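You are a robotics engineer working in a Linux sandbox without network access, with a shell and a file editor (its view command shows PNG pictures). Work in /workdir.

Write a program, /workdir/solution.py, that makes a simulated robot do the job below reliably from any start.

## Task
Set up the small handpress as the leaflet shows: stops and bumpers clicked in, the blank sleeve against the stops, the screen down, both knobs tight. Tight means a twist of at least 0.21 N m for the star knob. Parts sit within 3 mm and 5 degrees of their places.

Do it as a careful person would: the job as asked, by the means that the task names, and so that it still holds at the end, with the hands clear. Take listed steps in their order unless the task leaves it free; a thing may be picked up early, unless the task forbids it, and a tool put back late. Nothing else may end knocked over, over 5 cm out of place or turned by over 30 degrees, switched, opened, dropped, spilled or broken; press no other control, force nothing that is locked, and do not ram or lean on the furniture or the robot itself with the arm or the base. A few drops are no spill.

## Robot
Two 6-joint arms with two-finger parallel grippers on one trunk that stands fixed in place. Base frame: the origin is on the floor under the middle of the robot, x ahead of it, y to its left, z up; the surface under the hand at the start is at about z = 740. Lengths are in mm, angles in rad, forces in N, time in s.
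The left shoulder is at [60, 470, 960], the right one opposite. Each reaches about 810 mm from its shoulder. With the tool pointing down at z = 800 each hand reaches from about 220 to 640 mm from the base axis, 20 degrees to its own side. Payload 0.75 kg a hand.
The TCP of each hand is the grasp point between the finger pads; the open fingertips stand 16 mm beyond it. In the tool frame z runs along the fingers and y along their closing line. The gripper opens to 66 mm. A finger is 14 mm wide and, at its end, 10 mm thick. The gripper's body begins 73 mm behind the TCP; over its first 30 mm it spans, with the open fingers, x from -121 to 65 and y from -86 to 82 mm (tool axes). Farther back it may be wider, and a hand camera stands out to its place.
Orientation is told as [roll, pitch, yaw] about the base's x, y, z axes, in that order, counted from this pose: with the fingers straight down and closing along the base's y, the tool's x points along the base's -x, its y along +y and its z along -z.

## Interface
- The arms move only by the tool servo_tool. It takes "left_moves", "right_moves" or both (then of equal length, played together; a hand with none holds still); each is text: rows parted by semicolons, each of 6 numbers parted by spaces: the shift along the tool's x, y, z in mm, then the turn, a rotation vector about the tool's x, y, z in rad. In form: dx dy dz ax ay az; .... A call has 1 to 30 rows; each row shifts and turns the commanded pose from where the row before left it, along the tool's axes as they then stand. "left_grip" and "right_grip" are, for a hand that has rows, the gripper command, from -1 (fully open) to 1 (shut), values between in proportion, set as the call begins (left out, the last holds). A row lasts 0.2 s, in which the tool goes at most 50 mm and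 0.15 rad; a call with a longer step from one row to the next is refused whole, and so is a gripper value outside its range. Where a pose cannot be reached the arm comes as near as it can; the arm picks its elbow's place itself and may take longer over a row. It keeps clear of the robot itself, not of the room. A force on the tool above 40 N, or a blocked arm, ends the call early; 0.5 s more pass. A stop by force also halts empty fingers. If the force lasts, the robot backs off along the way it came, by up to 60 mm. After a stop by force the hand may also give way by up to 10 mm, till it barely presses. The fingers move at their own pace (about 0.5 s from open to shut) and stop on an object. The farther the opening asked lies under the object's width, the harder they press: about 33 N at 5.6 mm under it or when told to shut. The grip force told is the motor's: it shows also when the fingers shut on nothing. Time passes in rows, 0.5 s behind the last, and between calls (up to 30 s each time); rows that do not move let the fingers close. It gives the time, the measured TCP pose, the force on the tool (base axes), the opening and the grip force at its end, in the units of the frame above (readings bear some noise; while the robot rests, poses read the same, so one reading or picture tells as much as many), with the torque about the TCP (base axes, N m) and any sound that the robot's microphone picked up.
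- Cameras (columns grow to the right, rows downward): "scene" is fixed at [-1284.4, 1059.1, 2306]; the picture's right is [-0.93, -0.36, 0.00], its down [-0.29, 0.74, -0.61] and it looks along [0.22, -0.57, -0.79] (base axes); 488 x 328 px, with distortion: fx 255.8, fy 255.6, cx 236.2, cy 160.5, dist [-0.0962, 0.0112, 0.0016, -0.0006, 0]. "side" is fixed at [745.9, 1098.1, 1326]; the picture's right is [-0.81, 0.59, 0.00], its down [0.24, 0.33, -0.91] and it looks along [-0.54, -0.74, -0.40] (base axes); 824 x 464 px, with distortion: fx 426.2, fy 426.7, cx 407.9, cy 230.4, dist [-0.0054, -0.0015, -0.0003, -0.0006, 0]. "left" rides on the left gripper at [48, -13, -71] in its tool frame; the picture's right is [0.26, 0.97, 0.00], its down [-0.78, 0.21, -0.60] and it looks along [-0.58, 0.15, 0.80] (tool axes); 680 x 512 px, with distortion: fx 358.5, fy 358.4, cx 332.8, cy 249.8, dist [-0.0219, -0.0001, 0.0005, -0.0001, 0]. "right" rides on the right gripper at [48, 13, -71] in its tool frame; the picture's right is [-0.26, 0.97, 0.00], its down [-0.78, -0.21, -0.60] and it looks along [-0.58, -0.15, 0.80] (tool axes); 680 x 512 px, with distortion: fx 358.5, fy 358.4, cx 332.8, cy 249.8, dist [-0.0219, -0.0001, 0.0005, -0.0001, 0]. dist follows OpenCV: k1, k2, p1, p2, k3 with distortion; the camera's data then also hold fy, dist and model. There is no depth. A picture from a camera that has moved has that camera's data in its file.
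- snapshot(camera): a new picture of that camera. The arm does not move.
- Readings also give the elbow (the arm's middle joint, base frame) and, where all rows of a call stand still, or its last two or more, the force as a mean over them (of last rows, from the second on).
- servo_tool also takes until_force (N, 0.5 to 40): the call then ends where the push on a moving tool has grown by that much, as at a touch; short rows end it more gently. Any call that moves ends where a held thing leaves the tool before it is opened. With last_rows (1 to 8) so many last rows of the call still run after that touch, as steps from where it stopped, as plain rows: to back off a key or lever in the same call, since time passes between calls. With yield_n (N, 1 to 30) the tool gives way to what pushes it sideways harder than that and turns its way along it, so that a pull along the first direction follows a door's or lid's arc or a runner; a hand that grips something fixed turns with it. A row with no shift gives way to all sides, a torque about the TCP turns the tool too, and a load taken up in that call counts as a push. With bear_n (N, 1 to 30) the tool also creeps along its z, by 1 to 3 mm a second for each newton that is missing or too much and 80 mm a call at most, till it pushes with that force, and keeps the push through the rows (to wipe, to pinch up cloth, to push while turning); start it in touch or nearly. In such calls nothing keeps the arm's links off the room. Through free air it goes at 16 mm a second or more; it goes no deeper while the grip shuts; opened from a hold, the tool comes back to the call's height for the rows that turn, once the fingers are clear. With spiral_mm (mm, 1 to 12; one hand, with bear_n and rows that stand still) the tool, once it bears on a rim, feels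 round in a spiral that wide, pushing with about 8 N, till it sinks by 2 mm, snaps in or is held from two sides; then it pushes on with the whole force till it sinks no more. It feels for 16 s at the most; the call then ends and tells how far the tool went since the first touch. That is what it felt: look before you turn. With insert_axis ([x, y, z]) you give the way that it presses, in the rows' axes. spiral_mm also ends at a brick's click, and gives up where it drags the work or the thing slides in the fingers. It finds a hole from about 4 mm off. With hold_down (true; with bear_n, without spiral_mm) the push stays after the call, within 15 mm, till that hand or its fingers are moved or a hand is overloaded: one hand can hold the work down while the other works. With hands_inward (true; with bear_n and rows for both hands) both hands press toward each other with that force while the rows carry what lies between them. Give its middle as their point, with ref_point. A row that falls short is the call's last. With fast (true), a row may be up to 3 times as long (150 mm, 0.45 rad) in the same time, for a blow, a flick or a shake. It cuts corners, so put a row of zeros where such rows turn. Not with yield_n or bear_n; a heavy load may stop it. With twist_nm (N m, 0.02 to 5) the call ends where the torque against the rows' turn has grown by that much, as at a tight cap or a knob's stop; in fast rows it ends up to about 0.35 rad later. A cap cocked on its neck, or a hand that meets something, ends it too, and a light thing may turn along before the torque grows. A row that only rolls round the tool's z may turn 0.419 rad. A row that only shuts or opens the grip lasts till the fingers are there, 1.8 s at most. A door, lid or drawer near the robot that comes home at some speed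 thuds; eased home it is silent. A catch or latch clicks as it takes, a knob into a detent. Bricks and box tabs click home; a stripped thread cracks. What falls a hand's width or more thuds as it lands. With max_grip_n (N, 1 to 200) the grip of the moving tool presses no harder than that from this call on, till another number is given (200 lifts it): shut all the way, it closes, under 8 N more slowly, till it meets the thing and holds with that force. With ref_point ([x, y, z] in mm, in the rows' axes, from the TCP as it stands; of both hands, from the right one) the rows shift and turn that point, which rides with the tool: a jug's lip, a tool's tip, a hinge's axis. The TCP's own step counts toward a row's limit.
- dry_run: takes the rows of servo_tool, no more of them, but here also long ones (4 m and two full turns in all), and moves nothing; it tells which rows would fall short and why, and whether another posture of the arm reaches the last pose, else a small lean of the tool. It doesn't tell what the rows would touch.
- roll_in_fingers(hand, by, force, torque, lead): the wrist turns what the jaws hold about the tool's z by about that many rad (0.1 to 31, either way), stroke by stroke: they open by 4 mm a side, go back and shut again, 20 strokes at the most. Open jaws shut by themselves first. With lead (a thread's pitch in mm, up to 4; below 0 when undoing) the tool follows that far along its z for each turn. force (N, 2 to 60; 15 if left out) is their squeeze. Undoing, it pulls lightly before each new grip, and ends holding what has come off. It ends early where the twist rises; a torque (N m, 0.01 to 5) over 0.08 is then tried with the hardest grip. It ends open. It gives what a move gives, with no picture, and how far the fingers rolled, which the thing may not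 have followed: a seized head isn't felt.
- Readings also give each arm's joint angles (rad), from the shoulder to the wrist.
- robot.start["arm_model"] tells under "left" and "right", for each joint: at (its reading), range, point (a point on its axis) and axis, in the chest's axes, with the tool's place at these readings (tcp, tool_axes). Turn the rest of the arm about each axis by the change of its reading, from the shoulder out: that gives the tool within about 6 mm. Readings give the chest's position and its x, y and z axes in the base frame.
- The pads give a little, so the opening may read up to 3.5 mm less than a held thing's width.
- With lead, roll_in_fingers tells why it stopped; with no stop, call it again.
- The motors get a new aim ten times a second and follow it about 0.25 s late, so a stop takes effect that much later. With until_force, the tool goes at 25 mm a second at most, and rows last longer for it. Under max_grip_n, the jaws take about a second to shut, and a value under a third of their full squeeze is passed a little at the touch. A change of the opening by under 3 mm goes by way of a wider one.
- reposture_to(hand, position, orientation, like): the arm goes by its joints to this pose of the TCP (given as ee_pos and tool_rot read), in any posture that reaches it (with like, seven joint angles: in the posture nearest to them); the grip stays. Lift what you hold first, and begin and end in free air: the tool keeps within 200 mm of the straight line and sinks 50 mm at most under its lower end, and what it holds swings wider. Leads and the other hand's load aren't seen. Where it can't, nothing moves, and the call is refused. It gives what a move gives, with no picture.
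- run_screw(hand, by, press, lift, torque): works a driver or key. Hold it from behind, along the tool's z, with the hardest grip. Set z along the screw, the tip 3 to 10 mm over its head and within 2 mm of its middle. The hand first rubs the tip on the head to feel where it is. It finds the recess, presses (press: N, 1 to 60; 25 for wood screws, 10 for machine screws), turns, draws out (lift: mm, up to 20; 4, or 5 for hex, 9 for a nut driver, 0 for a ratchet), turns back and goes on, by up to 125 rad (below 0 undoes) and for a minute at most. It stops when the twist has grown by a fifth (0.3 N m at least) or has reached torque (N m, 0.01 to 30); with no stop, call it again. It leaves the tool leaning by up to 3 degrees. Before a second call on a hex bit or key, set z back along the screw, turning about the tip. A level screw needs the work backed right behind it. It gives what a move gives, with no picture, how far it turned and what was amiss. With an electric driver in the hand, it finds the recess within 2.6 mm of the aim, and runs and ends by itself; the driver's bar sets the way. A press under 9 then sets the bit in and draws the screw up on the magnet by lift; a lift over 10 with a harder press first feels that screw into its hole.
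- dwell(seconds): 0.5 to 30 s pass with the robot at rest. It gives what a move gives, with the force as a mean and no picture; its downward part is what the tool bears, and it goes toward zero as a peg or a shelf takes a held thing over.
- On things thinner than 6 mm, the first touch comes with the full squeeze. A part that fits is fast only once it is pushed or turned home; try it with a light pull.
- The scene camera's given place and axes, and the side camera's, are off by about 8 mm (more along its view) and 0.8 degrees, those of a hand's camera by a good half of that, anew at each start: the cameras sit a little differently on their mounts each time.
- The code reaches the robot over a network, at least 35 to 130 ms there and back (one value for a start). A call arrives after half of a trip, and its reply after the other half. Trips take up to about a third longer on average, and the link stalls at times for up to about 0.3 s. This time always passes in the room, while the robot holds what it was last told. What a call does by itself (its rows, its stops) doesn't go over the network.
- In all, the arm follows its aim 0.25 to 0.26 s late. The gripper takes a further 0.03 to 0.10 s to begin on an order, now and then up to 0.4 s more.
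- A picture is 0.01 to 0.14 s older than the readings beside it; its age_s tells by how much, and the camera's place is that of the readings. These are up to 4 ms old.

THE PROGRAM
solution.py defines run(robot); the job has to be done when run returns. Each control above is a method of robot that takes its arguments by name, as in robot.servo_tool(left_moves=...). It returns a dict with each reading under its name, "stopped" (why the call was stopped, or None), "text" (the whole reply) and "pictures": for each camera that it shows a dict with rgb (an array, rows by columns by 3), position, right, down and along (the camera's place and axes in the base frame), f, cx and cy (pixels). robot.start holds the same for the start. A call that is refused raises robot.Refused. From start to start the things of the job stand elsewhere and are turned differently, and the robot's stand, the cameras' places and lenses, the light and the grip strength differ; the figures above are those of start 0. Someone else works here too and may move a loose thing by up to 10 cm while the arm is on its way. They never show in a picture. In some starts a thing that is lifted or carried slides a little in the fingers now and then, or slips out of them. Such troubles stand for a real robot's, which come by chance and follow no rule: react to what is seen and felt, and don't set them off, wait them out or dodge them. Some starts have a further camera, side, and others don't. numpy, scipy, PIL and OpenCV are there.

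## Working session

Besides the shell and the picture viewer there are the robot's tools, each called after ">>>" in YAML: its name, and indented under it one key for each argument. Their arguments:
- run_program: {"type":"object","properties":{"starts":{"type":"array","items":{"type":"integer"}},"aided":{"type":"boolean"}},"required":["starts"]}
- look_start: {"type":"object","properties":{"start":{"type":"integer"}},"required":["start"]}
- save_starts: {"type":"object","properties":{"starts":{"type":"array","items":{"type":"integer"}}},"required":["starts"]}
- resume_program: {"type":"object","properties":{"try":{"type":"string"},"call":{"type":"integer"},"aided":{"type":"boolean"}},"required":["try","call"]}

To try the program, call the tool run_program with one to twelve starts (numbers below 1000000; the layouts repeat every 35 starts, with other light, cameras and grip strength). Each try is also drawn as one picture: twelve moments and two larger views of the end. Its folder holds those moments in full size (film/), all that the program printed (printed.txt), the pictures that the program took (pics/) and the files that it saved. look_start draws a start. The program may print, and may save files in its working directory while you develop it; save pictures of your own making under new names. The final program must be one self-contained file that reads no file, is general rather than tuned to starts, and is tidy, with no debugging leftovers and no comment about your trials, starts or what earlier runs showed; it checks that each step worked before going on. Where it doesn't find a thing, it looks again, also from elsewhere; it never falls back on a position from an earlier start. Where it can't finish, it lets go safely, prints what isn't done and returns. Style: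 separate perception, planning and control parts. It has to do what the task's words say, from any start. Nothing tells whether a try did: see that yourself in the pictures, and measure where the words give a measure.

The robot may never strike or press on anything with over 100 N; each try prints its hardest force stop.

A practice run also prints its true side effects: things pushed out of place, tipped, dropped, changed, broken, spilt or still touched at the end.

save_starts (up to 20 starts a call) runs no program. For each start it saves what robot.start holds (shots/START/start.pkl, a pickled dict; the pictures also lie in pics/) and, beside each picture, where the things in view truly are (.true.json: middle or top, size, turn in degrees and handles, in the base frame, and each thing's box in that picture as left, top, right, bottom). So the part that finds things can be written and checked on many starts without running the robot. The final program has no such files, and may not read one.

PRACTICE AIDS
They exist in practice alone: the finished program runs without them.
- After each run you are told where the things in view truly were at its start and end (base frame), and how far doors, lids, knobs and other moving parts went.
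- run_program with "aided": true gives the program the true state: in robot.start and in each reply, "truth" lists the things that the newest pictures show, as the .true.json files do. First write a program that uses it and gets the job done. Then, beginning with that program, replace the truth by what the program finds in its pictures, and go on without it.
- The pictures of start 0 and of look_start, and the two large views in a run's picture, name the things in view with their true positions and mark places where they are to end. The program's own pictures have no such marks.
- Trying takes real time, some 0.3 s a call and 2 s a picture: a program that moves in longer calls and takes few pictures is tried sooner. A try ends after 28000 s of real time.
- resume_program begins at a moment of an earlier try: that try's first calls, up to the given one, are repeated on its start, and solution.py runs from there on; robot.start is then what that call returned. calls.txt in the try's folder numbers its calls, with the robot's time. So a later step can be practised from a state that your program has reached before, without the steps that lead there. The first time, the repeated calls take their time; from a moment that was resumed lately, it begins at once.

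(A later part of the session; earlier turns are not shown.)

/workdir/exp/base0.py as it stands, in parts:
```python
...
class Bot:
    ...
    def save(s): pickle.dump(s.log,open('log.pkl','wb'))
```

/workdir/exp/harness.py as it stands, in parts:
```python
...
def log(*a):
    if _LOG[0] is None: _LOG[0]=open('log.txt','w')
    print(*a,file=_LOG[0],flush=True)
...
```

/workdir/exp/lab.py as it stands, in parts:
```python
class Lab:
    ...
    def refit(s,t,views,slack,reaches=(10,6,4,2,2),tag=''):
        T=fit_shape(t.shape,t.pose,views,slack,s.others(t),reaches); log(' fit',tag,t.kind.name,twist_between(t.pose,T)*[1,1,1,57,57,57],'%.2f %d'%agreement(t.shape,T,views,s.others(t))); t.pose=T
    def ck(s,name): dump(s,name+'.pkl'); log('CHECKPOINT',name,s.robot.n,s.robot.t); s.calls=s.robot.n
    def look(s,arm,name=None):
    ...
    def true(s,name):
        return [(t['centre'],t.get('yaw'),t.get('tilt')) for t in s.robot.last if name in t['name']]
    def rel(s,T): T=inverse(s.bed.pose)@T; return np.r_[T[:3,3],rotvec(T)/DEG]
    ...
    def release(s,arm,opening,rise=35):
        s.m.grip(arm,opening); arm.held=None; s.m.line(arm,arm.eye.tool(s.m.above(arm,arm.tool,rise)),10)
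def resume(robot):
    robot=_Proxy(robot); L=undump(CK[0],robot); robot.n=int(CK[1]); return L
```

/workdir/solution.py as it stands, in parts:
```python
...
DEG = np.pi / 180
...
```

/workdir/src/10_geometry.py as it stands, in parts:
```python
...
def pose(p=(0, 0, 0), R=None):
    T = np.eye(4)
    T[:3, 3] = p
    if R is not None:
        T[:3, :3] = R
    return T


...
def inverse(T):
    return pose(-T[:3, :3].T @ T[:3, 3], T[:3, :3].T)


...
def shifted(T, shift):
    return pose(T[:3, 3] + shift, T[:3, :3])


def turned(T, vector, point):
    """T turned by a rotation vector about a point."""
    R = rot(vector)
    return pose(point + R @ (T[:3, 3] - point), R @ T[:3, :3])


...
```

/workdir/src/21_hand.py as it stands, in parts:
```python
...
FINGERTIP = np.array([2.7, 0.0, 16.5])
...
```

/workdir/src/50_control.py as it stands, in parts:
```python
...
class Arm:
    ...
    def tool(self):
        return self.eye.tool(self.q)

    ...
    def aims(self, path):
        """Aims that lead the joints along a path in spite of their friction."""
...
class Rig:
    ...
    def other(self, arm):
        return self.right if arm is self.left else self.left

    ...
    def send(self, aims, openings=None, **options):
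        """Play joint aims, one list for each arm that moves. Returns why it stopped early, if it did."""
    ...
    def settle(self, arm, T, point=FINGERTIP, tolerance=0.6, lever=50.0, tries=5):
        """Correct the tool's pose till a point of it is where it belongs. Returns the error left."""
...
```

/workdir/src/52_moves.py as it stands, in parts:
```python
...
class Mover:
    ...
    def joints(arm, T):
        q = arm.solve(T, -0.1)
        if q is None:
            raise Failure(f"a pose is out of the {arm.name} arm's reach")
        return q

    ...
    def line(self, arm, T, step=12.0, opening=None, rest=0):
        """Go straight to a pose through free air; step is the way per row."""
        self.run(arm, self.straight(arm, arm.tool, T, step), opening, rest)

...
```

```bash
cd /workdir; cat src/40_planning.py src/50_control.py src/52_moves.py
```

```text
# ----------------------------------------------------------------------------
# Planning: room for the hands, and grasps
# ----------------------------------------------------------------------------

def skin(solid, step):
    """Points along the lines between the corners of a solid."""
    points = np.concatenate([np.linspace(a, b, int(np.linalg.norm(b - a) / step) + 2)
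                             for a, b in itertools.combinations(solid.corners, 2)])
    points = points[solid.distance(points) > -0.1]
    return points[np.unique(np.round(points / (0.7 * step)), axis=0, return_index=True)[1]]


FINGER_SKIN = np.concatenate([FINGER[0].corners, skin(FINGER[0], 3), skin(FINGER[1], 8), skin(FINGER[2], 14)])
BODY_SKIN = np.concatenate([skin(solid, 18) for solid in BODY])


def hand_points(*openings):
    """Points on a hand, in the tool's frame, with the fingers at each of the openings."""
    return np.concatenate([BODY_SKIN] + [(FINGER_SKIN + Y * opening / 2) * [1, side, 1]
                                         for opening in openings for side in (1, -1)])


class Ground:
    """A map of the heights of all that stands on the table, in cells of a millimetre."""

    CORNER, SIZE = np.array([120, -800]), (780, 1600)
    MARGINS = (0, 1, 3, 6, 12)

    def __init__(self, things):
        heights = np.full(self.SIZE, TABLE, np.float32)
        for thing in things:
            for solid in thing.shape.solids:
                corners = carry(thing.pose, solid.corners)[:, :2] - self.CORNER
                low = np.clip(np.floor(corners.min(0)).astype(int), 0, self.SIZE)
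                high = np.clip(np.ceil(corners.max(0)).astype(int) + 1, 0, self.SIZE)
                window = heights[low[0]:high[0], low[1]:high[1]]
                normals = solid.normals @ thing.pose[:3, :3].T
                cells = np.moveaxis(np.indices(window.shape), 0, -1) + low + self.CORNER
                left = solid.limits + normals @ thing.place - cells @ normals[:, :2].T
                up = normals[:, 2] > -1e-6
                top = (left[..., up] / np.maximum(normals[up, 2], 1e-6)).min(-1)
                bottom = (left[..., ~up] / normals[~up, 2]).max(-1)
                window[...] = np.where(top >= bottom, np.maximum(window, top), window)
        self.maps = [cv2.dilate(heights, np.ones((2 * m + 1, 2 * m + 1), np.uint8)) for m in self.MARGINS]

    def heights(self, points, margin=0):
        cells = np.clip(np.round(points[..., :2] - self.CORNER).astype(int), 0, np.subtract(self.SIZE, 1))
        return self.maps[self.MARGINS.index(margin)][cells[..., 0], cells[..., 1]]

    def headroom(self, points, margin=0):
        """How high the points stay over everything within a margin around them."""
        return (points[..., 2] - self.heights(points, margin)).min()


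PAD = np.array([[2.7 + u * (5 + 0.33 * up), 0, 17.1 + 0.5 * u - up]
                for up in np.arange(0, 24, 0.5) for u in np.linspace(-1, 1, 11)])


class Grasp:
    """A pose of the tool in a thing's frame, with the width between the pads there."""

    def __init__(self, spot, heading, tilt, width, tip, cost=0.0, below=False):
        """The pads close on a spot, across the heading; their tips reach down to z = tip.

        From below, the hand comes from the thing's underside and tip is the height that they reach up to.
        """
        axes = tool_axes(heading, tilt)
        flip = rot(X * np.pi) if below else np.eye(3)
        spot, tip = flip @ np.asarray(spot, float), -tip if below else tip
        pad = PAD @ axes.T
        lift = tip - pad[:, 2].min()
        touch = pad[pad[:, 2] + lift < 2 * spot[2] - tip].mean(0)
        self.tool = pose(R=flip) @ pose(np.r_[spot[:2] - touch[:2], lift], axes)
        self.width, self.tilt, self.below = width, tilt, below
        self.cost = cost + 0.6 * tilt ** 2

    def points(self, spare):
        return hand_points(self.width, min(self.width + 2 * spare, FULL_OPENING))


def grasps_for(kind):
    """The ways to hold a thing; those that its symmetry adds are left out."""
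    tilts = np.arange(-35, 56, 5) * DEG
    half, quarter = np.pi, np.pi / 2
    if kind is PLATEN:
        return [Grasp((0, 0, 5), 0, tilt, 50, 2) for tilt in tilts]
    if kind is SLEEVE:
        return [Grasp((0, 0, 1), 0, tilt, 44, -2 - 1.5 * abs(tilt)) for tilt in tilts]
    if kind in (STOP, BUMPER):
        return [Grasp((0, 0, 1.5), 0, tilt, 22 if kind is STOP else 20, tip, cost)
                for tilt in tilts for tip, cost in ((-3, 0), (-1, 0.5))]
    if kind is SCREEN:
        return [Grasp((x, y, 12), heading, tilt, 22, 4, abs(x) / 20)
                for x in (0,) for y in (-69, 69) for heading in (0, half) for tilt in tilts]
    if kind is JAW:
        return ([Grasp((3, 0, 3.5), heading, tilt, 42, -1) for heading in (0, half) for tilt in tilts]
                + [Grasp((3.1, 0, 3.5), heading, tilt, 36.3, 0.5, 0.5)
                   for heading in (quarter, -quarter) for tilt in tilts])
    if kind is KNOB:
        return [Grasp((0, 0, 17), 0, tilt, 29.5, 10) for tilt in tilts]
    return [Grasp((x, 0, 62), 0, tilt, 18, 52, abs(x) / 40) for x in (-25, 0, 25) for tilt in tilts]


def strain(arm, T):
    """How awkward a pose is for an arm, and the rise from it; infinite out of reach."""
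    q = arm.solve(T)
    if q is None or arm.solve(shifted(T, 20 * Z)) is None:
        return np.inf
    return (0.15 / (q[2] - 0.33)) ** 2 + (0.25 / q[4]) ** 2 + (q[3] / 1.8) ** 4 + (q[5] / 2.8) ** 4


def crowding(ground, T, points):
    """How tight a pose is for a hand; infinite where it would touch something."""
    points = carry(T, points)
    if ground.headroom(points) < 0.7 or ground.headroom(points[:len(BODY_SKIN)], 6) < 4:
        return np.inf
    return (sum(price for margin, price in ((1, 2.0), (3, 0.7), (6, 0.2)) if ground.headroom(points, margin) < 0)
            + 4 / ground.headroom(points[:len(BODY_SKIN)], 6))


class Hold:
    """An arm at a thing in a given pose: the grasp, the room around the pads, and the cost."""

    def __init__(self, arm, grasp, T, spare, cost):
        self.arm, self.grasp, self.pose, self.spare, self.cost = arm, grasp, T, spare, cost

    @property
    def tool(self):
        return self.pose @ self.grasp.tool

    @property
    def opening(self):
        return min(self.grasp.width + 2 * self.spare, FULL_OPENING)


def best_hold(arm, grasp, poses, ground):
    """The easiest of the poses at which an arm can take or leave a thing with a grasp; None if there is none."""
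    best = None
    for cost, k in sorted((strain(arm, T @ grasp.tool), k) for k, T in enumerate(poses)):
        for spare, price in ((7, 0), (4, 0.5), (2.5, 1.5)):
            if cost + price >= (best.cost if best else np.inf):
                break
            total = cost + price + crowding(ground, poses[k] @ grasp.tool, grasp.points(spare))
            if total < (best.cost if best else np.inf):
                best = Hold(arm, grasp, poses[k], spare, total)
    return best


def plan_carry(arms, kind, start, goals, ground):
    """The best pair of holds by which one arm takes a thing from its pose to one of the goals."""
    plans = []
    for arm, grasp in itertools.product(arms, grasps_for(kind)):
        take = best_hold(arm, grasp, kind.twins(start), ground)
        leave = take and best_hold(arm, grasp, goals, ground)
        if leave:
            plans.append((take.cost + 1.5 * leave.cost + grasp.cost, take, leave))
    return min(plans, key=lambda plan: plan[0]) if plans else None


# ----------------------------------------------------------------------------
# Control: the arms
# ----------------------------------------------------------------------------

class Arm:
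    """What an arm reads, and where its motors were last told to go."""

    JERK = np.array([1.6, 1.8, 2.4, 2.4, 2.4, 2.4]) * 1e-3   # scatter of where a joint comes to rest

    def __init__(self, name, start):
        self.name = name
        self.side = 1 if name == "left" else -1
        self.chain = Chain(start["arm_model"][name], np.array(start["chest position"]))
        self.read(start)
        self.eye = Eye(self.chain, start["pictures"][name], self.q)
        self.told_mount = self.eye.mount
        self.aim = self.q.copy()
        self.play = np.array([1.2, 14, 7.5, 4, 4, 4]) * 1e-3    # lag of a joint behind its aim, from friction
        self.sag = np.array([0, -9, 4, 0, -5, 0]) * 1e-3        # aim less angle, in the middle of the play
        self.lean = np.zeros(6)     # the side of the play on which each joint is
        self.held, self.grasp = None, None

    def refined(self, q, told):
        """The joint readings, made finer by a reading of the tool's pose."""
        weight = np.array([10, 10, 10, 2000, 2000, 2000.0])
        rows = self.chain.jacobian(q, told[:3, 3]) * weight[:, None]
        miss = twist_between(self.chain.forward(q), told) * weight
        return q + np.linalg.solve(rows.T @ rows + np.eye(6) * 2e5, rows.T @ miss)

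    def read(self, reply):
        axes = Rotation.from_euler("xyz", reply[self.name + "_tool_rot"]).as_matrix() @ DOWN
        q = np.array(reply[self.name + "_joint angles"])[Chain.JOINTS]
        self.q = self.refined(q, pose(reply[self.name + "_ee_pos"], axes))
        self.opening = reply[self.name + "_gripper_width"]
        self.squeeze = reply[self.name + "_finger_force"]
        self.force = np.array(reply.get(self.name + "_mean force", reply[self.name + "_wrist_force"]))
        self.torque = np.array(reply[self.name + "_ft_torque"])

    @property
    def tool(self):
        return self.eye.tool(self.q)

    def solve(self, T, margin=0.0):
        """The joint readings at which the tool truly has a pose; None if there are none."""
        q = self.chain.solve(T)
        if q is None:
            return None
        q = q - self.eye.offsets
        inside = np.all((q > self.chain.low + 0.05 + margin) & (q < self.chain.high - 0.05 - margin))
        return q if inside and q[2] > 0.42 + margin and q[4] > 0.15 + margin else None

    def aims(self, path):
        """Aims that lead the joints along a path in spite of their friction."""
        aims, before = [], self.q
        for q in path:
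            self.lean = np.where(np.abs(q - before) > 3e-4, np.sign(q - before), self.lean)
            aims.append(q + self.sag + self.lean * self.play)
            before = q
        return aims

    def trim(self, T, point, lever):
        """The joint steps that bring a point of the tool nearest to where it is at pose T.

        Joints move in little jerks, so those with a long lever are spared for small errors.
        Also returns the size of the error, turns counted at the given lever.
        """
        here, weight = carry(self.tool, point), np.array([1, 1, 1, lever, lever, lever])
        miss = np.r_[carry(T, point) - here, twist_between(self.tool, T)[3:]] * weight
        rows = self.chain.jacobian(self.q + self.eye.offsets, here) * weight[:, None]
        best = (miss @ miss, np.zeros(6))
        for used in np.array(list(itertools.product((False, True), repeat=6))[1:]):
            step = np.zeros(6)
            step[used] = np.linalg.lstsq(rows[:, used], miss, rcond=None)[0]
            cost = np.sum((rows @ step - miss) ** 2) + 0.7 * np.sum((rows * used * self.JERK) ** 2) + 300 * step @ step
            best = min(best, (cost, step), key=lambda choice: choice[0])
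        return best[1], np.linalg.norm(miss)

    def learn(self, before):
        """After a move through free air: where does the play lie now?"""
        lag = self.aim - self.q
        surprise = ((self.q - before) * self.lean > 0.002) * (lag - self.lean * self.play - self.sag)
        self.play = np.clip(self.play + 0.12 * self.lean * np.clip(surprise, -0.008, 0.008), 0, 0.03)
        self.sag = np.clip(self.sag + 0.3 * surprise, lag - self.play - 0.007, lag + self.play + 0.007)


class Rig:
    """Both arms, and the calls that move them."""

    ROW_SHIFT, ROW_TURN, ROWS = 48.0, 0.145, 30

    def __init__(self, robot):
        self.robot = robot
        self.left, self.right = self.arms = [Arm(name, robot.start) for name in HANDS]
        self.sounds = []

    def other(self, arm):
        return self.right if arm is self.left else self.left

    def take_in(self, reply):
        for arm in self.arms:
            arm.read(reply)
            if arm.held:
                arm.held.pose = arm.tool @ arm.grasp
        self.reply = reply
        return reply["stopped"]

    def send(self, aims, openings=None, **options):
        """Play joint aims, one list for each arm that moves. Returns why it stopped early, if it did."""
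        arms = list(aims)
        steps = [[arm.aim for arm in arms]]
        for goals in zip(*aims.values()):
            starts = steps[-1]
            twists = np.array([twist_between(arm.chain.forward(a), arm.chain.forward(b))
                               for arm, a, b in zip(arms, starts, goals)])
            count = int(max(np.linalg.norm(twists[:, :3], axis=1).max() / self.ROW_SHIFT,
                            np.linalg.norm(twists[:, 3:], axis=1).max() / self.ROW_TURN) * 1.02) + 1
            steps += [[a + (b - a) * (i + 1) / count for a, b in zip(starts, goals)] for i in range(count)]
        for first in range(0, len(steps) - 1, self.ROWS):
            chunk, call = steps[first:first + self.ROWS + 1], dict(options)
            for k, arm in enumerate(arms):
                poses = [arm.chain.forward(step[k]) for step in chunk]
                rows = [inverse(a) @ b for a, b in zip(poses, poses[1:])]
                call[arm.name + "_moves"] = ";".join(
                    " ".join(f"{x:.6f}" for x in (*row[:3, 3], *rotvec(row))) for row in rows)
                arm.aim = chunk[-1][k]
                if openings and arm in openings:
                    call[arm.name + "_grip"] = float(np.clip(1 - 2 * openings[arm] / FULL_OPENING, -1, 1))
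            stopped = self.take_in(self.robot.servo_tool(**call))
            if stopped:
                for arm in arms:
                    arm.aim = arm.q.copy()
                return stopped
        return None

    def follow(self, paths, openings=None, rest=0, **options):
        """Move through free air along paths of joint readings."""
        length = max(map(len, paths.values())) + rest
        before = {arm: arm.q for arm in paths}
        aims = {arm: arm.aims(list(path) + [path[-1]] * (length - len(path))) for arm, path in paths.items()}
        stopped = self.send(aims, openings, **options)
        if not stopped:
            for arm in paths:
                arm.learn(before[arm])
        return stopped

    def settle(self, arm, T, point=FINGERTIP, tolerance=0.6, lever=50.0, tries=5):
        """Correct the tool's pose till a point of it is where it belongs. Returns the error left."""
        for attempt in range(tries + 1):
            step, error = arm.trim(T, point, lever)
            if error < tolerance or attempt == tries or not step.any():
                return error
            before, arm.lean = arm.q, np.sign(step)
            self.send({arm: [arm.q + step + arm.sag + arm.lean * arm.play]})
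            arm.learn(before)

    def sweep(self, arm, goal, pace=1.0, start=None):
        """A straight path of the joints, in as few rows as the pace allows."""
        start = arm.q if start is None else start
        poses = [arm.chain.forward(q) for q in np.linspace(start, goal, 7)]
        twists = np.array([twist_between(a, b) for a, b in zip(poses, poses[1:])])
        rows = 6 * max(np.linalg.norm(twists[:, :3], axis=1).max() / self.ROW_SHIFT,
                       np.linalg.norm(twists[:, 3:], axis=1).max() / self.ROW_TURN)
        return list(np.linspace(start, goal, int(1.08 * rows / pace) + 2)[1:])

    def look(self, arm):
        picture = self.robot.snapshot(camera=arm.name)["pictures"][arm.name]
        q = arm.refined(arm.q, camera_pose(picture) @ inverse(arm.told_mount))
        return View(arm.eye, picture, q, arm.opening)


# ----------------------------------------------------------------------------
# Control: moving about among the things
# ----------------------------------------------------------------------------

PARKED = np.array([0.0, -0.25, 2.05, 0.0, 1.35, 0.0])


def blend(A, B, share):
    return nudged(A, share * twist_between(A, B))


class Mover:
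    """Moves the hands among the things on the table."""

    def __init__(self, rig, things):
        self.rig, self.things = rig, things

    def ground(self, *without):
        held = [arm.held for arm in self.rig.arms]
        return Ground([thing for thing in self.things if thing not in without and thing not in held])

    @staticmethod
    def joints(arm, T):
        q = arm.solve(T, -0.1)
        if q is None:
            raise Failure(f"a pose is out of the {arm.name} arm's reach")
        return q

    @staticmethod
    def above(arm, T, height):
        """Joints for a pose over T, drawn in toward the shoulder where the reach asks for that."""
        inward = unit((arm.chain.shoulder - T[:3, 3]) * [1, 1, 0])
        for back in (0, 5, 10, 20, 40, -20, -50):
            q = arm.solve(shifted(T, height * Z + back * inward), -0.1)
            if q is not None:
                return q
        raise Failure(f"the {arm.name} arm cannot rise from a pose")

    def straight(self, arm, A, B, step):
        twist = twist_between(A, B)
        count = int(max(np.linalg.norm(twist[:3]), 250 * np.linalg.norm(twist[3:])) / step) + 1
        return [self.joints(arm, blend(A, B, (i + 1) / count)) for i in range(count)]

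    def run(self, arm, path, opening=None, rest=0):
        stopped = self.rig.follow({arm: path}, None if opening is None else {arm: opening}, rest)
        if stopped:
            raise Failure(f"the {arm.name} arm was {stopped}")

    def line(self, arm, T, step=12.0, opening=None, rest=0):
        """Go straight to a pose through free air; step is the way per row."""
        self.run(arm, self.straight(arm, arm.tool, T, step), opening, rest)

    def travel(self, arm, goal, opening=None, rest=0):
        """Go to a pose: up, across and down, as high as the things on the way ask."""
        ground, start = self.ground(), arm.tool
        points = hand_points(arm.opening if opening is None else opening)[::2]
        if arm.held:
            points = np.r_[points, carry(arm.grasp, arm.held.shape.edges[:, 0])]
        pace = 0.6 if arm.held else 1.0
        for height in np.arange(min(start[2, 3], goal[2, 3]), 1150, 20):
            rise, fall = ([self.above(arm, T, h) for h in np.linspace(0, max(height - T[2, 3], 0), 1 + int(
                np.ceil(max(height - T[2, 3], 0) / (36 * pace))))] for T in (start, goal))
            across = self.rig.sweep(arm, fall[-1], pace, rise[-1])
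            checked = [rise[-1], *across]
            checked += [(a + b) / 2 for a, b in zip(checked, across)]
            if all(ground.headroom(carry(arm.eye.tool(q), points), 12) > 18 for q in checked):
                return self.run(arm, rise[1:] + across + fall[-2::-1], opening, rest)
        raise Failure(f"the {arm.name} arm finds no free way")

    def park(self, arm):
        if np.abs(arm.q - PARKED).max() > 0.2:
            self.travel(arm, arm.eye.tool(PARKED))

    def push(self, arm, poses, **options):
        """Aim at poses that may lie beyond a contact; the soft joints turn the excess into a force."""
        aims = [self.joints(arm, T) + arm.sag for T in poses]
        return self.rig.send({arm: aims}, **options)

    def grip(self, arm, opening, force=200):
        self.rig.send({arm: [arm.aim]}, {arm: opening}, max_grip_n=force)
```

```bash
cd /workdir; cat exp/harness.py exp/lab.py exp/t3.py exp/dev.py exp/lay.py exp/fitp.py build.sh mont.py
```

```text
import pickle, sys, types, time, traceback
np.set_printoptions(precision=2,suppress=True,linewidth=200)
class _P(pickle.Pickler):
    def persistent_id(s,o):
        if isinstance(o,_Proxy): return 'robot'
        if isinstance(o,type) and globals().get(o.__name__) is o and o.__module__==Failure.__module__: return 'g:'+o.__name__
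        if isinstance(o,Kind): return 'g:'+[k for k,v in globals().items() if v is o and k.isupper()][0]
    def reducer_override(s,o):
        if type(o).__module__==Failure.__module__ and not isinstance(o,(type,types.FunctionType,BaseException,tuple)):
            return (object.__new__,(type(o),),o.__dict__)
        return NotImplemented
class _U(pickle.Unpickler):
    robot=None
    def persistent_load(s,k): return s.robot if k=='robot' else globals()[k[2:]]
def dump(o,f):
    with open(f,'wb') as h: _P(h).dump(o)
def undump(f,robot=None):
    with open(f,'rb') as h: u=_U(h); u.robot=robot; return u.load()
class _Proxy:
    def __init__(s,robot): s._r=robot; s.n=0; s.start=robot.start; s.Refused=robot.Refused; s.truth={}; s.t=0; s.note(robot.start)
    def note(s,r):
        s.t=r.get('t',s.t)
        if r.get('truth'):
            s.last=r['truth']
            for t in r['truth']: s.truth[(t['name'],tuple(t['centre']))]=t
    def __getattr__(s,k):
        def f(**a):
            s.n+=1; r=getattr(s._r,k)(**a); s.note(r); return r
        return f
_LOG=[None]
def log(*a):
    if _LOG[0] is None: _LOG[0]=open('log.txt','w')
    print(*a,file=_LOG[0],flush=True)
SURVEY = [(0.68, 0.3, 1.39, 0.41, 1.45, 0.61), (0.68, 0.35, 1.57, 0.39, 0.89, 1.43),
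          (-0.05, 0.51, 1.22, 0.62, 1.43, 1.24), (-0.33, 0.66, 0.98, 0.58, 1.94, 0.81),
          (0.14, 0.52, 1.08, 0.33, 1.93, 0.36), (-0.38, 0.34, 1.42, 0.09, 1.87, -0.72),
          (0.22, 0.11, 1.76, -0.51, 1.48, -1.45), (0.8, 0.25, 1.65, -0.63, 0.85, -1.57),
          (0.68, 0.6, 0.99, -0.58, 1.71, -0.51), (0.35, -0.1, 1.95, -0.3, 1.35, 0.2)]
def survey(rig):
    views=[]
    for q in np.array(SURVEY):
        rig.follow({arm: rig.sweep(arm, q) for arm in rig.arms}, rest=2)
        views += [rig.look(arm) for arm in rig.arms]
    return views
def truth_pose(t):
    c=np.array(t['centre']); R=rot(Z*t.get('yaw',0)*DEG); n=t['name']
    if n=='press bed': return BED,level(c[0],c[1],770,(t['yaw']+90)*DEG)
    if n=='glass platen': return PLATEN,level(c[0],c[1],c[2]-4.2,(t['yaw']+90)*DEG)
    if n=='sleeve screen': return SCREEN,level(c[0],c[1],c[2]-10,(t['yaw']+90)*DEG)
    if n=='screen board': return BOARD,level(c[0],c[1],748,(t['yaw']+90)*DEG)
    if n=='blank sleeve': return SLEEVE,level(c[0],c[1],c[2]-1.2,t['yaw']*DEG)
    if n=='small squeegee': return SQUEEGEE,level(c[0],c[1],c[2]-36.3,t['yaw']*DEG)
    if n=='star knob': return KNOB,level(c[0],c[1],c[2]-11.2,t['yaw']*DEG)
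    if n=='clamp jaw': return JAW,pose(c,R@rot(Z*90*DEG)@rot(-Y*t['tilt']*DEG))@pose((-3.2,0,0))
    if n in('register stop','screen bumper'): return (STOP if n[0]=='r' else BUMPER),pose(c,R@rot(X*t['tilt']*DEG))@pose((0,0,2.3))
    return None,None

def truth_things(truth):
    out=[]
    for t in truth:
        k,T=truth_pose(t)
        if t['name']=='fittings board': k,T=TRAY,level(*t['centre'][:2],748,(t['yaw']+90)*DEG)
        if k is not None and not any(o.kind is k and gap(o.pose,T)<10 for o in out): out.append(Thing(k,T))
    return out
def seats(kind):
    if kind is PLATEN: return [level(*RECESS,-9)]
    if kind is STOP: return [level(*h,0) for h in STOP_HOLES]
    if kind is BUMPER: return [level(*h,0) for h in BUMPER_HOLES]
    if kind is SLEEVE: return [level(-10.5,25.5,0)]
    if kind is SCREEN: return [level(-5,25,6)]
    if kind is JAW: return [level(*h,26) for h in STUDS]
    if kind is KNOB: return [level(*h,39) for h in STUDS]
    return [level(*SLOT,0)]
class Lab:
    def __init__(s,robot):
        s.robot=robot; rig=s.rig=Rig(robot); views=survey(rig); dump((views,list(robot.truth.values())),'survey.pkl')
        for arm in rig.arms: arm.eye.seat([v for v in views if v.eye is arm.eye])
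        B=Bundle(views,755); B.adjust([20,12,8,5,3,2,1,.7,.5,.5]); log('cal',len(B.spots),B.error)
        s.things=truth_things(robot.truth.values()); s.m=Mover(rig,s.things); s.bed=s.one(BED); T0=s.bed.pose
        s.bed.pose=fit_shape(BED.shape,T0,views,[6,6,6,.02,.02,.03],reaches=(12,8,6,4,2,2)); s.W=s.bed.pose@inverse(T0)
        if not s.all(TRAY): s.things.append(Thing(TRAY,s.one(SLEEVE).pose@pose((0,98,-10))))
        for t in s.things:
            if t is not s.bed: t.pose=s.W@t.pose
        for t in s.things:
            if t is not s.bed: s.refit(t,views,[2,2,1,.01,.01,.02],(5,3,2))
        s.n=0
    def all(s,k): return [t for t in s.things if t.kind is k]
    def one(s,k): return s.all(k)[0]
    def others(s,t): return [(o.shape,o.pose) for o in s.things if o is not t and o.kind not in(TRAY,BOARD) and gap(o.pose,t.pose)<300 or o.kind is TRAY and o is not t and gap(o.pose,t.pose)<250]
    def refit(s,t,views,slack,reaches=(10,6,4,2,2),tag=''):
        T=fit_shape(t.shape,t.pose,views,slack,s.others(t),reaches); log(' fit',tag,t.kind.name,twist_between(t.pose,T)*[1,1,1,57,57,57],'%.2f %d'%agreement(t.shape,T,views,s.others(t))); t.pose=T
    def ck(s,name): dump(s,name+'.pkl'); log('CHECKPOINT',name,s.robot.n,s.robot.t); s.calls=s.robot.n
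    def look(s,arm,name=None):
        v=s.rig.look(arm)
        if name:
            im=cv2.resize(v.rgb[:,:,::-1],None,fx=1.5,fy=1.5,interpolation=cv2.INTER_CUBIC)
            for t in s.things:
                if np.linalg.norm(t.place-v.origin)<450:
                    e=Edges(v,t.shape,t.pose,s.others(t))
                    if len(e.index):
                        for p,w in zip(e.pixels*1.5+.25,e.support()): cv2.circle(im,(int(round(p[0]*16)),int(round(p[1]*16))),14,(0,255,0) if w>.4 else (255,0,255),-1,cv2.LINE_AA,4)
            s.n+=1; cv2.imwrite('o%02d_%s.png'%(s.n,name),im[::-1,::-1])
        return v
    def true(s,name):
        return [(t['centre'],t.get('yaw'),t.get('tilt')) for t in s.robot.last if name in t['name']]
    def rel(s,T): T=inverse(s.bed.pose)@T; return np.r_[T[:3,3],rotvec(T)/DEG]
    def view_pose(s,arm,p,dist,elev,az=0):
        hd=np.arctan2(*(p-arm.chain.shoulder)[1::-1])+az*DEG
        for d in range(dist,600,15):
            T=pose(p,tool_axes(hd,(54-elev)*DEG)); T=shifted(T,-(T@arm.eye.mount)[:3,2]*(d-87))
            if arm.solve(T) is not None: return T
    def observe(s,arm,p,dist=260,elev=40,az=0): s.m.travel(arm,s.view_pose(arm,p,dist,elev,az),66,rest=1)
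    def pull(s,dist=45):
        bed,m=s.bed,s.m; sg=np.sign(bed.pose[0,0]); start=bed.pose; p=carry(bed.pose,[-10-14*sg,-9,-5])
        arm=min(s.rig.arms,key=lambda a:np.linalg.norm(a.chain.shoulder-p)); m.park(s.rig.other(arm)); hd=np.arctan2(*(p-arm.chain.shoulder)[1::-1])
        T=min((pose(p,tool_axes(hd,t*DEG))@pose(-FINGERTIP) for t in range(0,45,5)),key=lambda T:strain(arm,T)+tilt_of(T@pose(R=DOWN))**2)
        m.travel(arm,shifted(T,20*Z),0); s.rig.settle(arm,shifted(T,20*Z),tolerance=2); m.line(arm,T); off=np.zeros(3)
        for k in range(14):
            d=carry(arm.tool,FINGERTIP)-p; log(' pull',d,off,arm.force)
            if -d[0]>dist-1: break
            off+=np.array([-min(12,dist+d[0]+2),-1.3*d[1],-.5*d[2]]); m.push(arm,[shifted(T,off)]*2)
        d=carry(arm.tool,FINGERTIP)-p; bed.pose=shifted(start,[d[0]+3,0,0]); m.push(arm,[shifted(arm.tool,[4,0,0])]*2); m.line(arm,shifted(arm.tool,30*Z))
        V=[]
        for q,az in (([-60,0,0],-20),([60,25,0],15)):
            s.observe(arm,carry(bed.pose,q),230,60,az); V.append(s.look(arm))
        s.refit(bed,V,[8,8,.5,.002,.002,.08],(24,16,10,6,4,2,2)); log(s.true('bed'))
    def pick(s,t,hold,force=200,name=None):
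        arm,m=hold.arm,s.m; m.park(s.rig.other(arm)); V=[]; S=inverse(t.pose)@hold.tool
        m.travel(arm,arm.eye.tool(m.above(arm,hold.tool,75)),66,rest=1); V.append(s.look(arm))
        m.line(arm,arm.eye.tool(m.above(arm,hold.tool,25)),20,rest=1); V.append(s.look(arm))
        s.refit(t,V,[3,3,1.5,.02,.02,.03 if t.kind.fold else .001]); T=t.pose@S
        m.line(arm,shifted(T,10*Z),opening=hold.opening); e1=s.rig.settle(arm,shifted(T,10*Z),tolerance=1.5,tries=2)
        m.line(arm,T,6); e=s.rig.settle(arm,T,tolerance=1.0,tries=3); m.grip(arm,0,force)
        arm.held,arm.grasp=t,inverse(arm.tool)@t.pose; G=arm.grasp.copy(); G[1,3]=inverse(S)[1,3]; G=turned(G,np.cross(G[:3,:3]@S[:3,1],Y),FINGERTIP); arm.grasp=G
        log('picked',t.kind.name,arm.name,'tilt',hold.grasp.tilt/DEG,'err %.1f %.1f'%(e1,e),'open',arm.opening,arm.squeeze,twist_between(arm.tool,T)[:3])
        m.line(arm,arm.eye.tool(m.above(arm,arm.tool,30)),8,rest=1); s.inhand(arm,name)
    def inhand(s,arm,name=None,slack=(2,.3,2,.03,.05,.02)):
        t=arm.held; v=s.rig.look(arm); v.pose=arm.eye.mount
        G=fit_shape(t.shape,arm.grasp,[v],slack,reaches=(10,6,4,2,2)); log(' inhand',twist_between(arm.grasp,G)*[1,1,1,57,57,57],'%.2f %d'%agreement(t.shape,G,[v]),'open',arm.opening); arm.grasp=G; t.pose=arm.tool@G
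        if name: s.look(arm,name)
    def release(s,arm,opening,rise=35):
        s.m.grip(arm,opening); arm.held=None; s.m.line(arm,arm.eye.tool(s.m.above(arm,arm.tool,rise)),10)
def resume(robot):
    robot=_Proxy(robot); L=undump(CK[0],robot); robot.n=int(CK[1]); return L
def run(robot):
    L=Lab(_Proxy(robot)); L.ck('a'); L.pull(); L.ck('b')
    t=L.one(PLATEN); _,take,leave=plan_carry(L.rig.arms,PLATEN,t.pose,PLATEN.twins(L.bed.pose@seats(PLATEN)[0]),L.m.ground(t))
    L.pick(t,take,name='held'); arm=take.arm; L.goal=leave.pose; L.arm=arm
    L.m.travel(arm,shifted(L.goal,30*Z)@inverse(arm.grasp),rest=1); L.inhand(arm,'over'); o=L.rig.other(arm); L.observe(o,L.goal[:3,3],330,45); L.look(o,'obs'); L.ck('c')
import sys,pickle,glob
import numpy as np
for _f in sorted(glob.glob('/workdir/src/*.py'))+['/workdir/exp/harness.py','/workdir/exp/lab.py']: exec(compile(open(_f).read(),_f,'exec'))
exec(open('/workdir/exp/dev.py').read())
import json
def things(s):
    d={}
    for f in glob.glob(f'/workdir/shots/{s}/pics/*.true.json'):
        for t in json.load(open(f))['things']: d[(t['name'],tuple(t['centre']))]=t
    return list(d.values())
if __name__=='__main__':
  for s in range(35):
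    th=things(s); g=lambda n:[t for t in th if t['name']==n]
    b=g('press bed')[0]; T=level(*b['centre'][:2],770,(b['yaw']+90)*DEG)
    r=lambda p:'%d/%d'%tuple(np.hypot(*(carry(T,p)[:2]-[60,k*470])) for k in (1,-1))
    sc=g('sleeve screen')[0]; bo=g('screen board')
    print(s,b['centre'][:2],int(b['yaw']+90),'studs',r([139,73,0]),r([139,-23,0]),'far',r([75,58,0]),'mid',r([-10,25,0]),'slot',r([-60,-90,0]),'scr',[int(x) for x in sc['centre'][:2]],int(sc['yaw']),'pl',[[int(x) for x in t['centre'][:2]] for t in g('glass platen')],'sl',[[int(x) for x in t['centre'][:2]]+[int(t['yaw'])] for t in g('blank sleeve')],'sq',[[int(x) for x in t['centre'][:2]]+[int(t['yaw'])] for t in g('small squeegee')])
exec(open('/workdir/exp/dev.py').read())
RUNS=['006_start1','006_start12','006_start21','006_start5']
def ld(run): return pickle.load(open(f'/workdir/runs/{run}/cal.pkl','rb'))
def overlay(view,items,size=300,pad=1.25,others=(),draw=True):
    sh,T=items[0]; u=view.project(carry(T,sh.edges[:,0])); c=(u.max(0)+u.min(0))/2; r=max(12,(u.max(0)-u.min(0)).max()/2*pad); s=size/2/r
    M=np.array([[-s,0,size/2+s*c[0]],[0,-s,size/2+s*c[1]]]); im=cv2.warpAffine(view.rgb[:,:,::-1],M,(size,size),flags=cv2.INTER_CUBIC)
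    im=(255*(im/255.)**0.7).astype('uint8')
    for sh,T in items if draw else ():
        e=Edges(view,sh,T,others)
        if len(e.index):
          for p,w in zip(e.pixels@M[:,:2].T+M[:,2],e.support()): cv2.circle(im,(int(round(p[0]*16)),int(round(p[1]*16))),14,(0,255,0) if w>.4 else (255,0,255),-1,cv2.LINE_AA,4)
    return im
def grid(ims,cols,f='/workdir/v/a.png'):
    ims=list(ims); ims+=[0*ims[0]]*(-len(ims)%cols); cv2.imwrite(f,np.vstack([np.hstack(ims[i:i+cols]) for i in range(0,len(ims),cols)]))
def closest(views,shape,T,n):
    P=carry(T,shape.edges[:,0]); return sorted([v for v in views if v.shows(P).mean()>.6],key=lambda v:np.linalg.norm(v.origin-P.mean(0)))[:n]
def fitparams(make,par,inst,slack,reaches=(6,4,3,2,2,2,2),fixed=()):
    """inst: list of [views,T]"""
    keys=[k for k in par if k not in fixed]
    for reach in reaches:
        sh=make(**par); dP=[]
        for k in keys:
            e2=make(**{**par,k:par[k]+1e-4}).edges; dP.append((e2[:,0]-sh.edges[:,0])/1e-4 if e2.shape==sh.edges.shape else 0*sh.edges[:,0])
        dP=np.array(dP); R=[];F=[]
        for i,(views,T) in enumerate(inst):
            for v in views:
                e=Edges(v,sh,T)
                if not len(e.index): continue
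                r=np.zeros((len(e.index),len(keys)+6*len(inst))); r[:,:len(keys)]=np.einsum('knj,nj->nk',dP[:,e.index]@T[:3,:3].T,e.slopes); r[:,len(keys)+6*i:][:,:6]=e.rows(T[:3,3]); R.append(r);F.append(e.search(reach))
        f,w=np.concatenate(F,1); st=np.r_[np.full(len(keys),.3),np.tile(1/np.array(slack)**2,len(inst))]
        d=robust_solve(np.concatenate(R),f,w,.4*reach,st,0*st)
        for k,x in zip(keys,d): par[k]+=x
        for i,I in enumerate(inst): I[1]=nudged(I[1],d[len(keys)+6*i:][:6])
    print({k:round(float(v),2) for k,v in par.items()},'agree',[round(agreement(make(**par),T,v)[0],2) for v,T in inst]); return make(**par)
#!/bin/bash
cd /workdir
if [ -z "$1" ]; then cat src/*.py > solution.py; else cat src/*.py exp/harness.py exp/lab.py > solution.py; echo "CK=$(python3 -c "import sys;print(repr(sys.argv[1:]))" "${@:2}")" >> solution.py; cat $1 >> solution.py; fi
python3 -m py_compile solution.py && rm -rf __pycache__
import sys
from PIL import Image, ImageDraw
def mont(files,out,cols=2,scale=1.0,rot=True):
    ims=[]
    for f in files:
        im=Image.open(f).convert('RGB')
        if rot and ('_left' in f or '_right' in f): im=im.rotate(180)
        im=im.resize((int(im.width*scale),int(im.height*scale)),Image.LANCZOS)
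        ImageDraw.Draw(im).text((3,3),f.split('/')[-1],fill=(255,255,0))
        ims.append(im)
    w=max(i.width for i in ims);h=max(i.height for i in ims)
    rows=(len(ims)+cols-1)//cols
    W=Image.new('RGB',(w*cols,h*rows))
    for k,im in enumerate(ims): W.paste(im,((k%cols)*w,(k//cols)*h))
    W.save(out)
if __name__=='__main__':
    mont(sys.argv[4:],sys.argv[1],int(sys.argv[2]),float(sys.argv[3]))
```

```bash
cd /workdir; ls runs runs/011_start1 runs/011_start1/film; python3 mont.py v/a.png 3 0.55 runs/011_start1/o0*.png runs/011_start15/o0*.png
```

```text
runs:
003_start12
004_start0
005_start1
006_start1
006_start12
006_start21
006_start5
007_start1
008_start17
008_start4
008_start8
009_start4
010_start8
011_start1
011_start15

runs/011_start1:
a.pkl
b.pkl
c.pkl
calls.txt
film
film.png
log.txt
o01_held.png
o02_over.png
o03_obs.png
pics
printed.txt
solution.py
survey.pkl

runs/011_start1/film:
00_0s.png
01_7s.png
02_14s.png
03_27s.png
04_52s.png
05_58s.png
06_64s.png
07_69s.png
08_74s.png
09_86s.png
10_93s.png
11_93s.png
```

View /workdir/v/a.png

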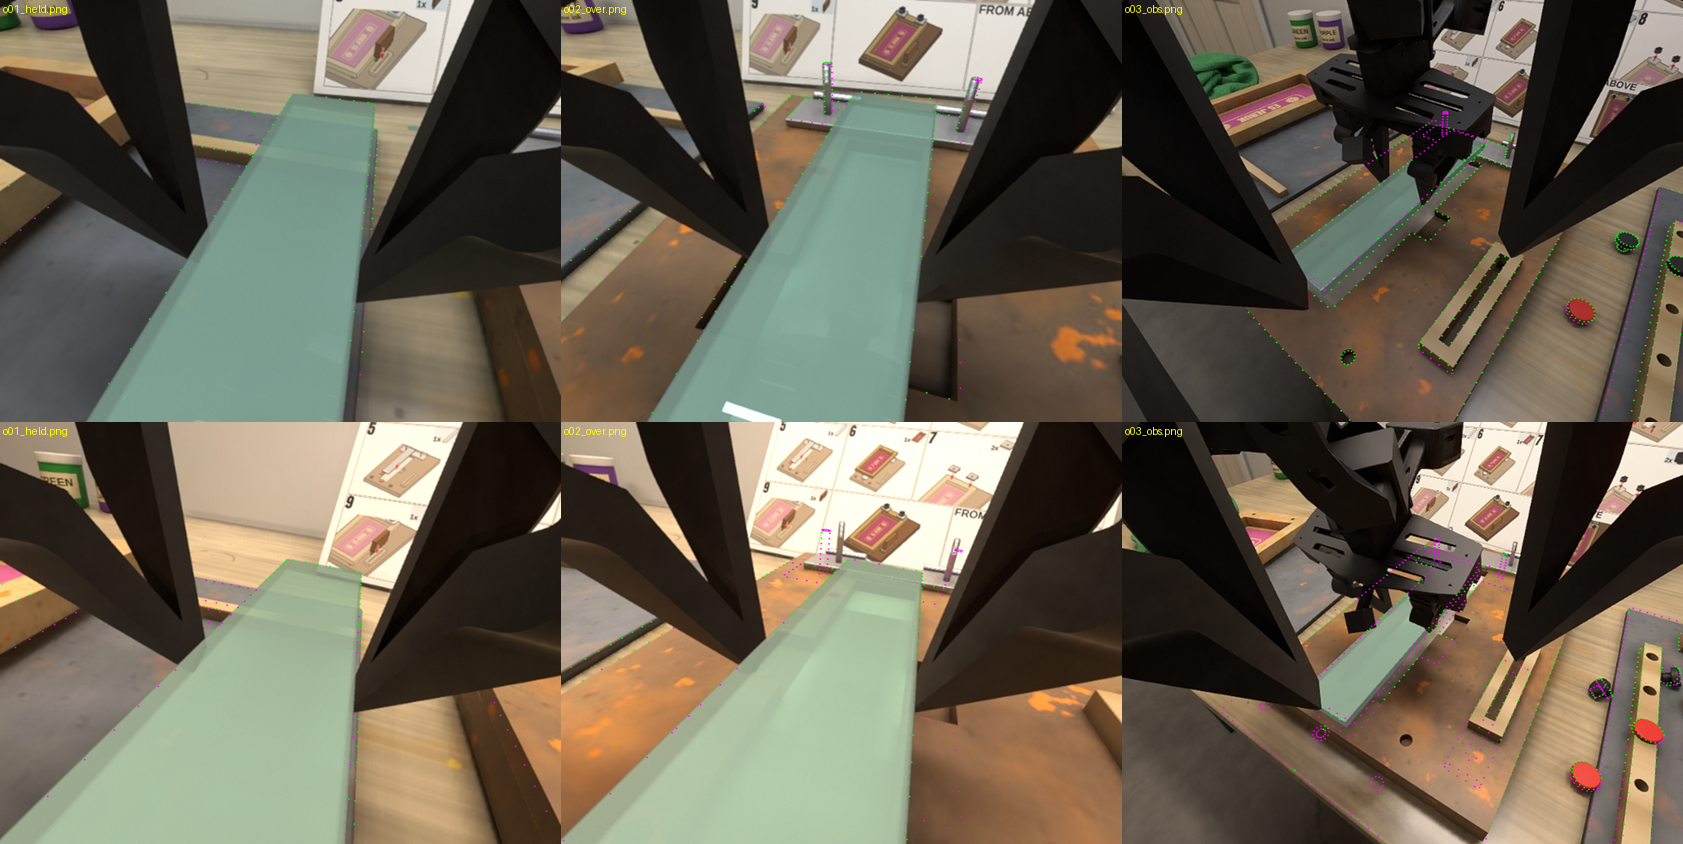

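View /workdir/start0/pics/000_side.png

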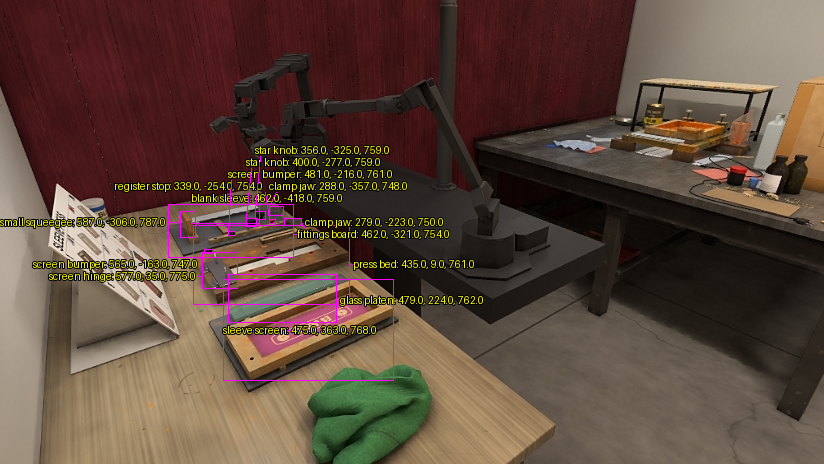

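```bash
cd /workdir; cat >> exp/lab.py <<'EOF'
def press(L,arm,poses,**o):
    return L.rig.send({arm: arm.aims([L.m.joints(arm,T) for T in poses])},**o)
def rep(L,arm,tag):
    log(tag,L.rel(arm.held.pose if arm.held else arm.tool@pose(FINGERTIP)),'F',arm.force,'open',arm.opening,'t %.0f'%L.robot.t,L.rig.reply['stopped'] or '',L.rig.reply.get('sounds') or L.rig.reply.get('sound') or '')
EOF
cat > exp/t4.py <<'EOF'
def run(robot):
    L=resume(robot); arm=L.arm; o=L.rig.other(arm); t=arm.held; m=L.m; B=L.bed.pose
    S=inverse(B)@L.goal; log(L.rel(L.goal))
    V=[L.look(arm),L.look(o)]; L.refit(L.bed,V,[2,2,1,.003,.003,.01],(4,3,2)); B=L.bed.pose
    L.refit(t,V,[2,2,2,.03,.03,.02],(6,4,2,2)); arm.grasp=inverse(arm.tool)@t.pose; Gi=inverse(arm.grasp)
    sx,sy=1,1
    def P(off,z,k=1): return B@shifted(turned(S,k*np.array([-sy*5*DEG,sx*1.2*DEG,0]),S[:3,3]),[sx*off[0],sy*off[1],z+9])@Gi
    h=4.85
    m.line(arm,P((-3,-3),h+4)); e=L.rig.settle(arm,P((-3,-3),h+4),tolerance=1.2,lever=120); rep(L,arm,'hover %.1f'%e); L.look(o,'hover')
    press(L,arm,[P((-3,-3),z) for z in np.linspace(h+2,h-7,4)]); rep(L,arm,'down'); L.look(o,'down')
    press(L,arm,[P((-3,y),h-6) for y in np.linspace(0,10,4)]); rep(L,arm,'side')
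    press(L,arm,[P((x,10),h-6) for x in np.linspace(0,7,4)]); rep(L,arm,'end'); L.look(o,'corner')
    press(L,arm,[P((7,10),-1-5*k,1-k) for k in np.linspace(0.2,1,5)]); rep(L,arm,'level'); L.look(o,'level')
    press(L,arm,[P((7*(1-k),10*(1-k)),-6-8*k,0) for k in np.linspace(0.2,1,5)]); rep(L,arm,'home'); L.look(o,'home'); log(L.rig.reply['text']); log([k for k in L.rig.reply])
    L.release(arm,62); L.look(arm,'done'); L.look(o,'done'); log(L.true('platen')); L.ck('d')
EOF
./build.sh exp/t4.py /workdir/runs/011_start1/c.pkl 67
```

```text
(no output)
```

>>> resume_program:
  try: "011_start1"
  call: 67
  aided: true

```text
start 1: the program ran to its end; ended at 110 s after 22 calls; force stops 0; side effects: none; picture: runs/012_start1/film.png
truly, at the start (base frame, mm): press bed middle [472.0, -50.0, 761.0], turned -90.0 degrees; glass platen middle [461.0, 158.0, 762.0], turned -94.0 degrees; blank sleeve middle [475.0, -467.0, 759.0], turned -1.0 degrees; sleeve screen middle [468.0, 363.0, 768.0], turned 86.0 degrees; clamp jaw middle [540.0, -375.0, 752.0], turned 178.0 degrees; clamp jaw middle [506.0, -544.0, 744.0], turned -5.0 degrees; small squeegee middle [601.0, -357.0, 787.0], turned -91.0 degrees; register stop middle [360.0, -308.0, 754.0], turned -96.0 degrees; register stop middle [437.0, -306.0, 754.0], turned -152.0 degrees; register stop middle [412.0, -207.0, 746.0], turned 36.0 degrees; screen bumper middle [497.0, -265.0, 761.0], turned -91.0 degrees; screen bumper middle [520.0, -224.0, 747.0], turned 47.0 degrees; star knob middle [415.0, -339.0, 759.0], turned 147.0 degrees; star knob middle [391.0, -392.0, 759.0], turned -91.0 degrees; screen board middle [467.0, 255.0, 749.0], turned -94.0 degrees; screen hinge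 middle [614.0, -25.0, 775.0], turned to -0.0 degrees (shut 0.0, open 65.0)
truly, at the end (base frame, mm): press bed middle [418.0, -44.0, 761.0], turned -91.0 degrees; glass platen middle [408.0, -18.0, 770.0], turned -91.0 degrees; blank sleeve middle [475.0, -467.0, 759.0], turned -1.0 degrees; sleeve screen middle [468.0, 363.0, 768.0], turned 86.0 degrees; clamp jaw middle [540.0, -375.0, 752.0], turned 178.0 degrees; clamp jaw middle [506.0, -544.0, 744.0], turned -5.0 degrees; small squeegee middle [601.0, -357.0, 787.0], turned -91.0 degrees; register stop middle [412.0, -207.0, 746.0], turned 36.0 degrees; screen bumper middle [497.0, -265.0, 761.0], turned -91.0 degrees; screen bumper middle [520.0, -224.0, 747.0], turned 47.0 degrees; star knob middle [415.0, -339.0, 759.0], turned 147.0 degrees; star knob middle [391.0, -392.0, 759.0], turned -91.0 degrees; screen hinge middle [560.0, -22.0, 775.0], turned to -0.0 degrees (shut 0.0, open 65.0); screen board middle [467.0, 255.0, 749.0], turned -94.0 degrees; fittings board middle [476.0, -370.0, 754.0], turned -91.0 degrees; leaflet middle [797.0, -33.0, 873.0], turned -87.0 degrees
truly, parts that move: screen hinge turns from 0 (shut) to 65 (open) degrees: -0 at the start, -0 to -0 on the way, -0 at the end
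```

```bash
cd /workdir; cat runs/012_start1/log.txt; cat > crop.py <<'EOF'
import sys,glob
from PIL import Image, ImageDraw
# crop.py out cols scale x0 y0 x1 y1 files
out,cols,sc=sys.argv[1],int(sys.argv[2]),float(sys.argv[3]); box=tuple(map(int,sys.argv[4:8])); ims=[]
for f in sys.argv[8:]:
    im=Image.open(f).convert('RGB').crop(box); im=im.resize((int(im.width*sc),int(im.height*sc)),Image.LANCZOS); ImageDraw.Draw(im).text((3,3),f.split('/')[-1],fill=(255,255,0)); ims.append(im)
w,h=ims[0].size; W=Image.new('RGB',(w*cols,h*((len(ims)+cols-1)//cols)))
for k,im in enumerate(ims): W.paste(im,((k%cols)*w,(k//cols)*h))
W.save(out)
EOF
python3 crop.py v/a.png 3 1.0 280 200 800 600 runs/012_start1/o0[4-8]*.png runs/012_start1/o10*.png
```

```text
[-10.  25.  -9.   0.   0.   0.]
 fit  bed [-0.14  0.66 -0.2  -0.05  0.11  0.12] 0.68 378
 fit  platen [ 4.29  0.69 -1.57 -0.85 -0.33  0.06] 0.45 158
hover 1.9 [-14.23  23.05   8.25  -4.7    1.22   0.23] F [ 1.3 -2.5 -3.2] open 49.5 t 99  
down [-13.92  22.82   2.35  -4.81   1.1    0.18] F [-4.3  5.7 -1.6] open 49.5 t 100  
side [-16.51  29.51   0.33  -5.24   1.14  -1.26] F [ 5.4 -9.6 -6.1] open 49.5 t 102  
end [-4.39 33.02  4.65 -5.35  0.79  0.12] F [-4.6  7.5 -1.6] open 49.5 t 103  
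level [-0.71 34.78 -0.42 -0.42 -0.38  0.51] F [-4.8  8.4 -1.5] open 49.5 t 105  
home [-1.08 27.93 -3.02 -0.45 -0.77  0.98] F [-5.   8.4  2.8] open 49.5 t 107  
t: 106.9
left_ee_pos: [410.5, -23.5, 788.0]
left_tool_rot: [0.058, -0.204, -0.029]
left_wrist_force: [-5.0, 8.4, 2.8]
left_ft_torque: [0.09, -0.08, -0.06]
left_gripper_width: 49.5
left_finger_force: 33.3
left_joint angles: [1.019, 1.124, 0.0, 0.625, -0.208, 1.335, 1.037]
left_elbow: [216.2, 219.3, 1035.1]
right_ee_pos: [274.0, -135.7, 928.9]
right_tool_rot: [0.072, -0.126, 0.787]
right_wrist_force: [-0.6, -0.2, 0.2]
right_ft_torque: [-0.03, 0.06, -0.03]
right_gripper_width: 65.8
right_finger_force: 0.0
right_joint angles: [0.977, 0.124, 0.0, 1.871, 0.056, 1.011, 0.157]
right_elbow: [114.9, -393.1, 1248.1]
left joints allow a turn about the tool's z of: [4.014, -1.92]
chest position: [-0.1, -0.0, 959.8]
chest axes: [[1.0, 0.0, 0.0], [0.0, 1.0, 0.0], [0.0, 0.0, 1.0]]
['stopped', 'text', 't', 'left_ee_pos', 'left_tool_rot', 'left_wrist_force', 'left_ft_torque', 'left_gripper_width', 'left_finger_force', 'left_joint angles', 'left_elbow', 'right_ee_pos', 'right_tool_rot', 'right_wrist_force', 'right_ft_torque', 'right_gripper_width', 'right_finger_force', 'right_joint angles', 'right_elbow', "left joints allow a turn about the tool's z of", 'chest position', 'chest axes', 'truth', 'pictures']
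[([408.0, -18.0, 770.0], -91.0, 11)]
CHECKPOINT d 89 109.3
```

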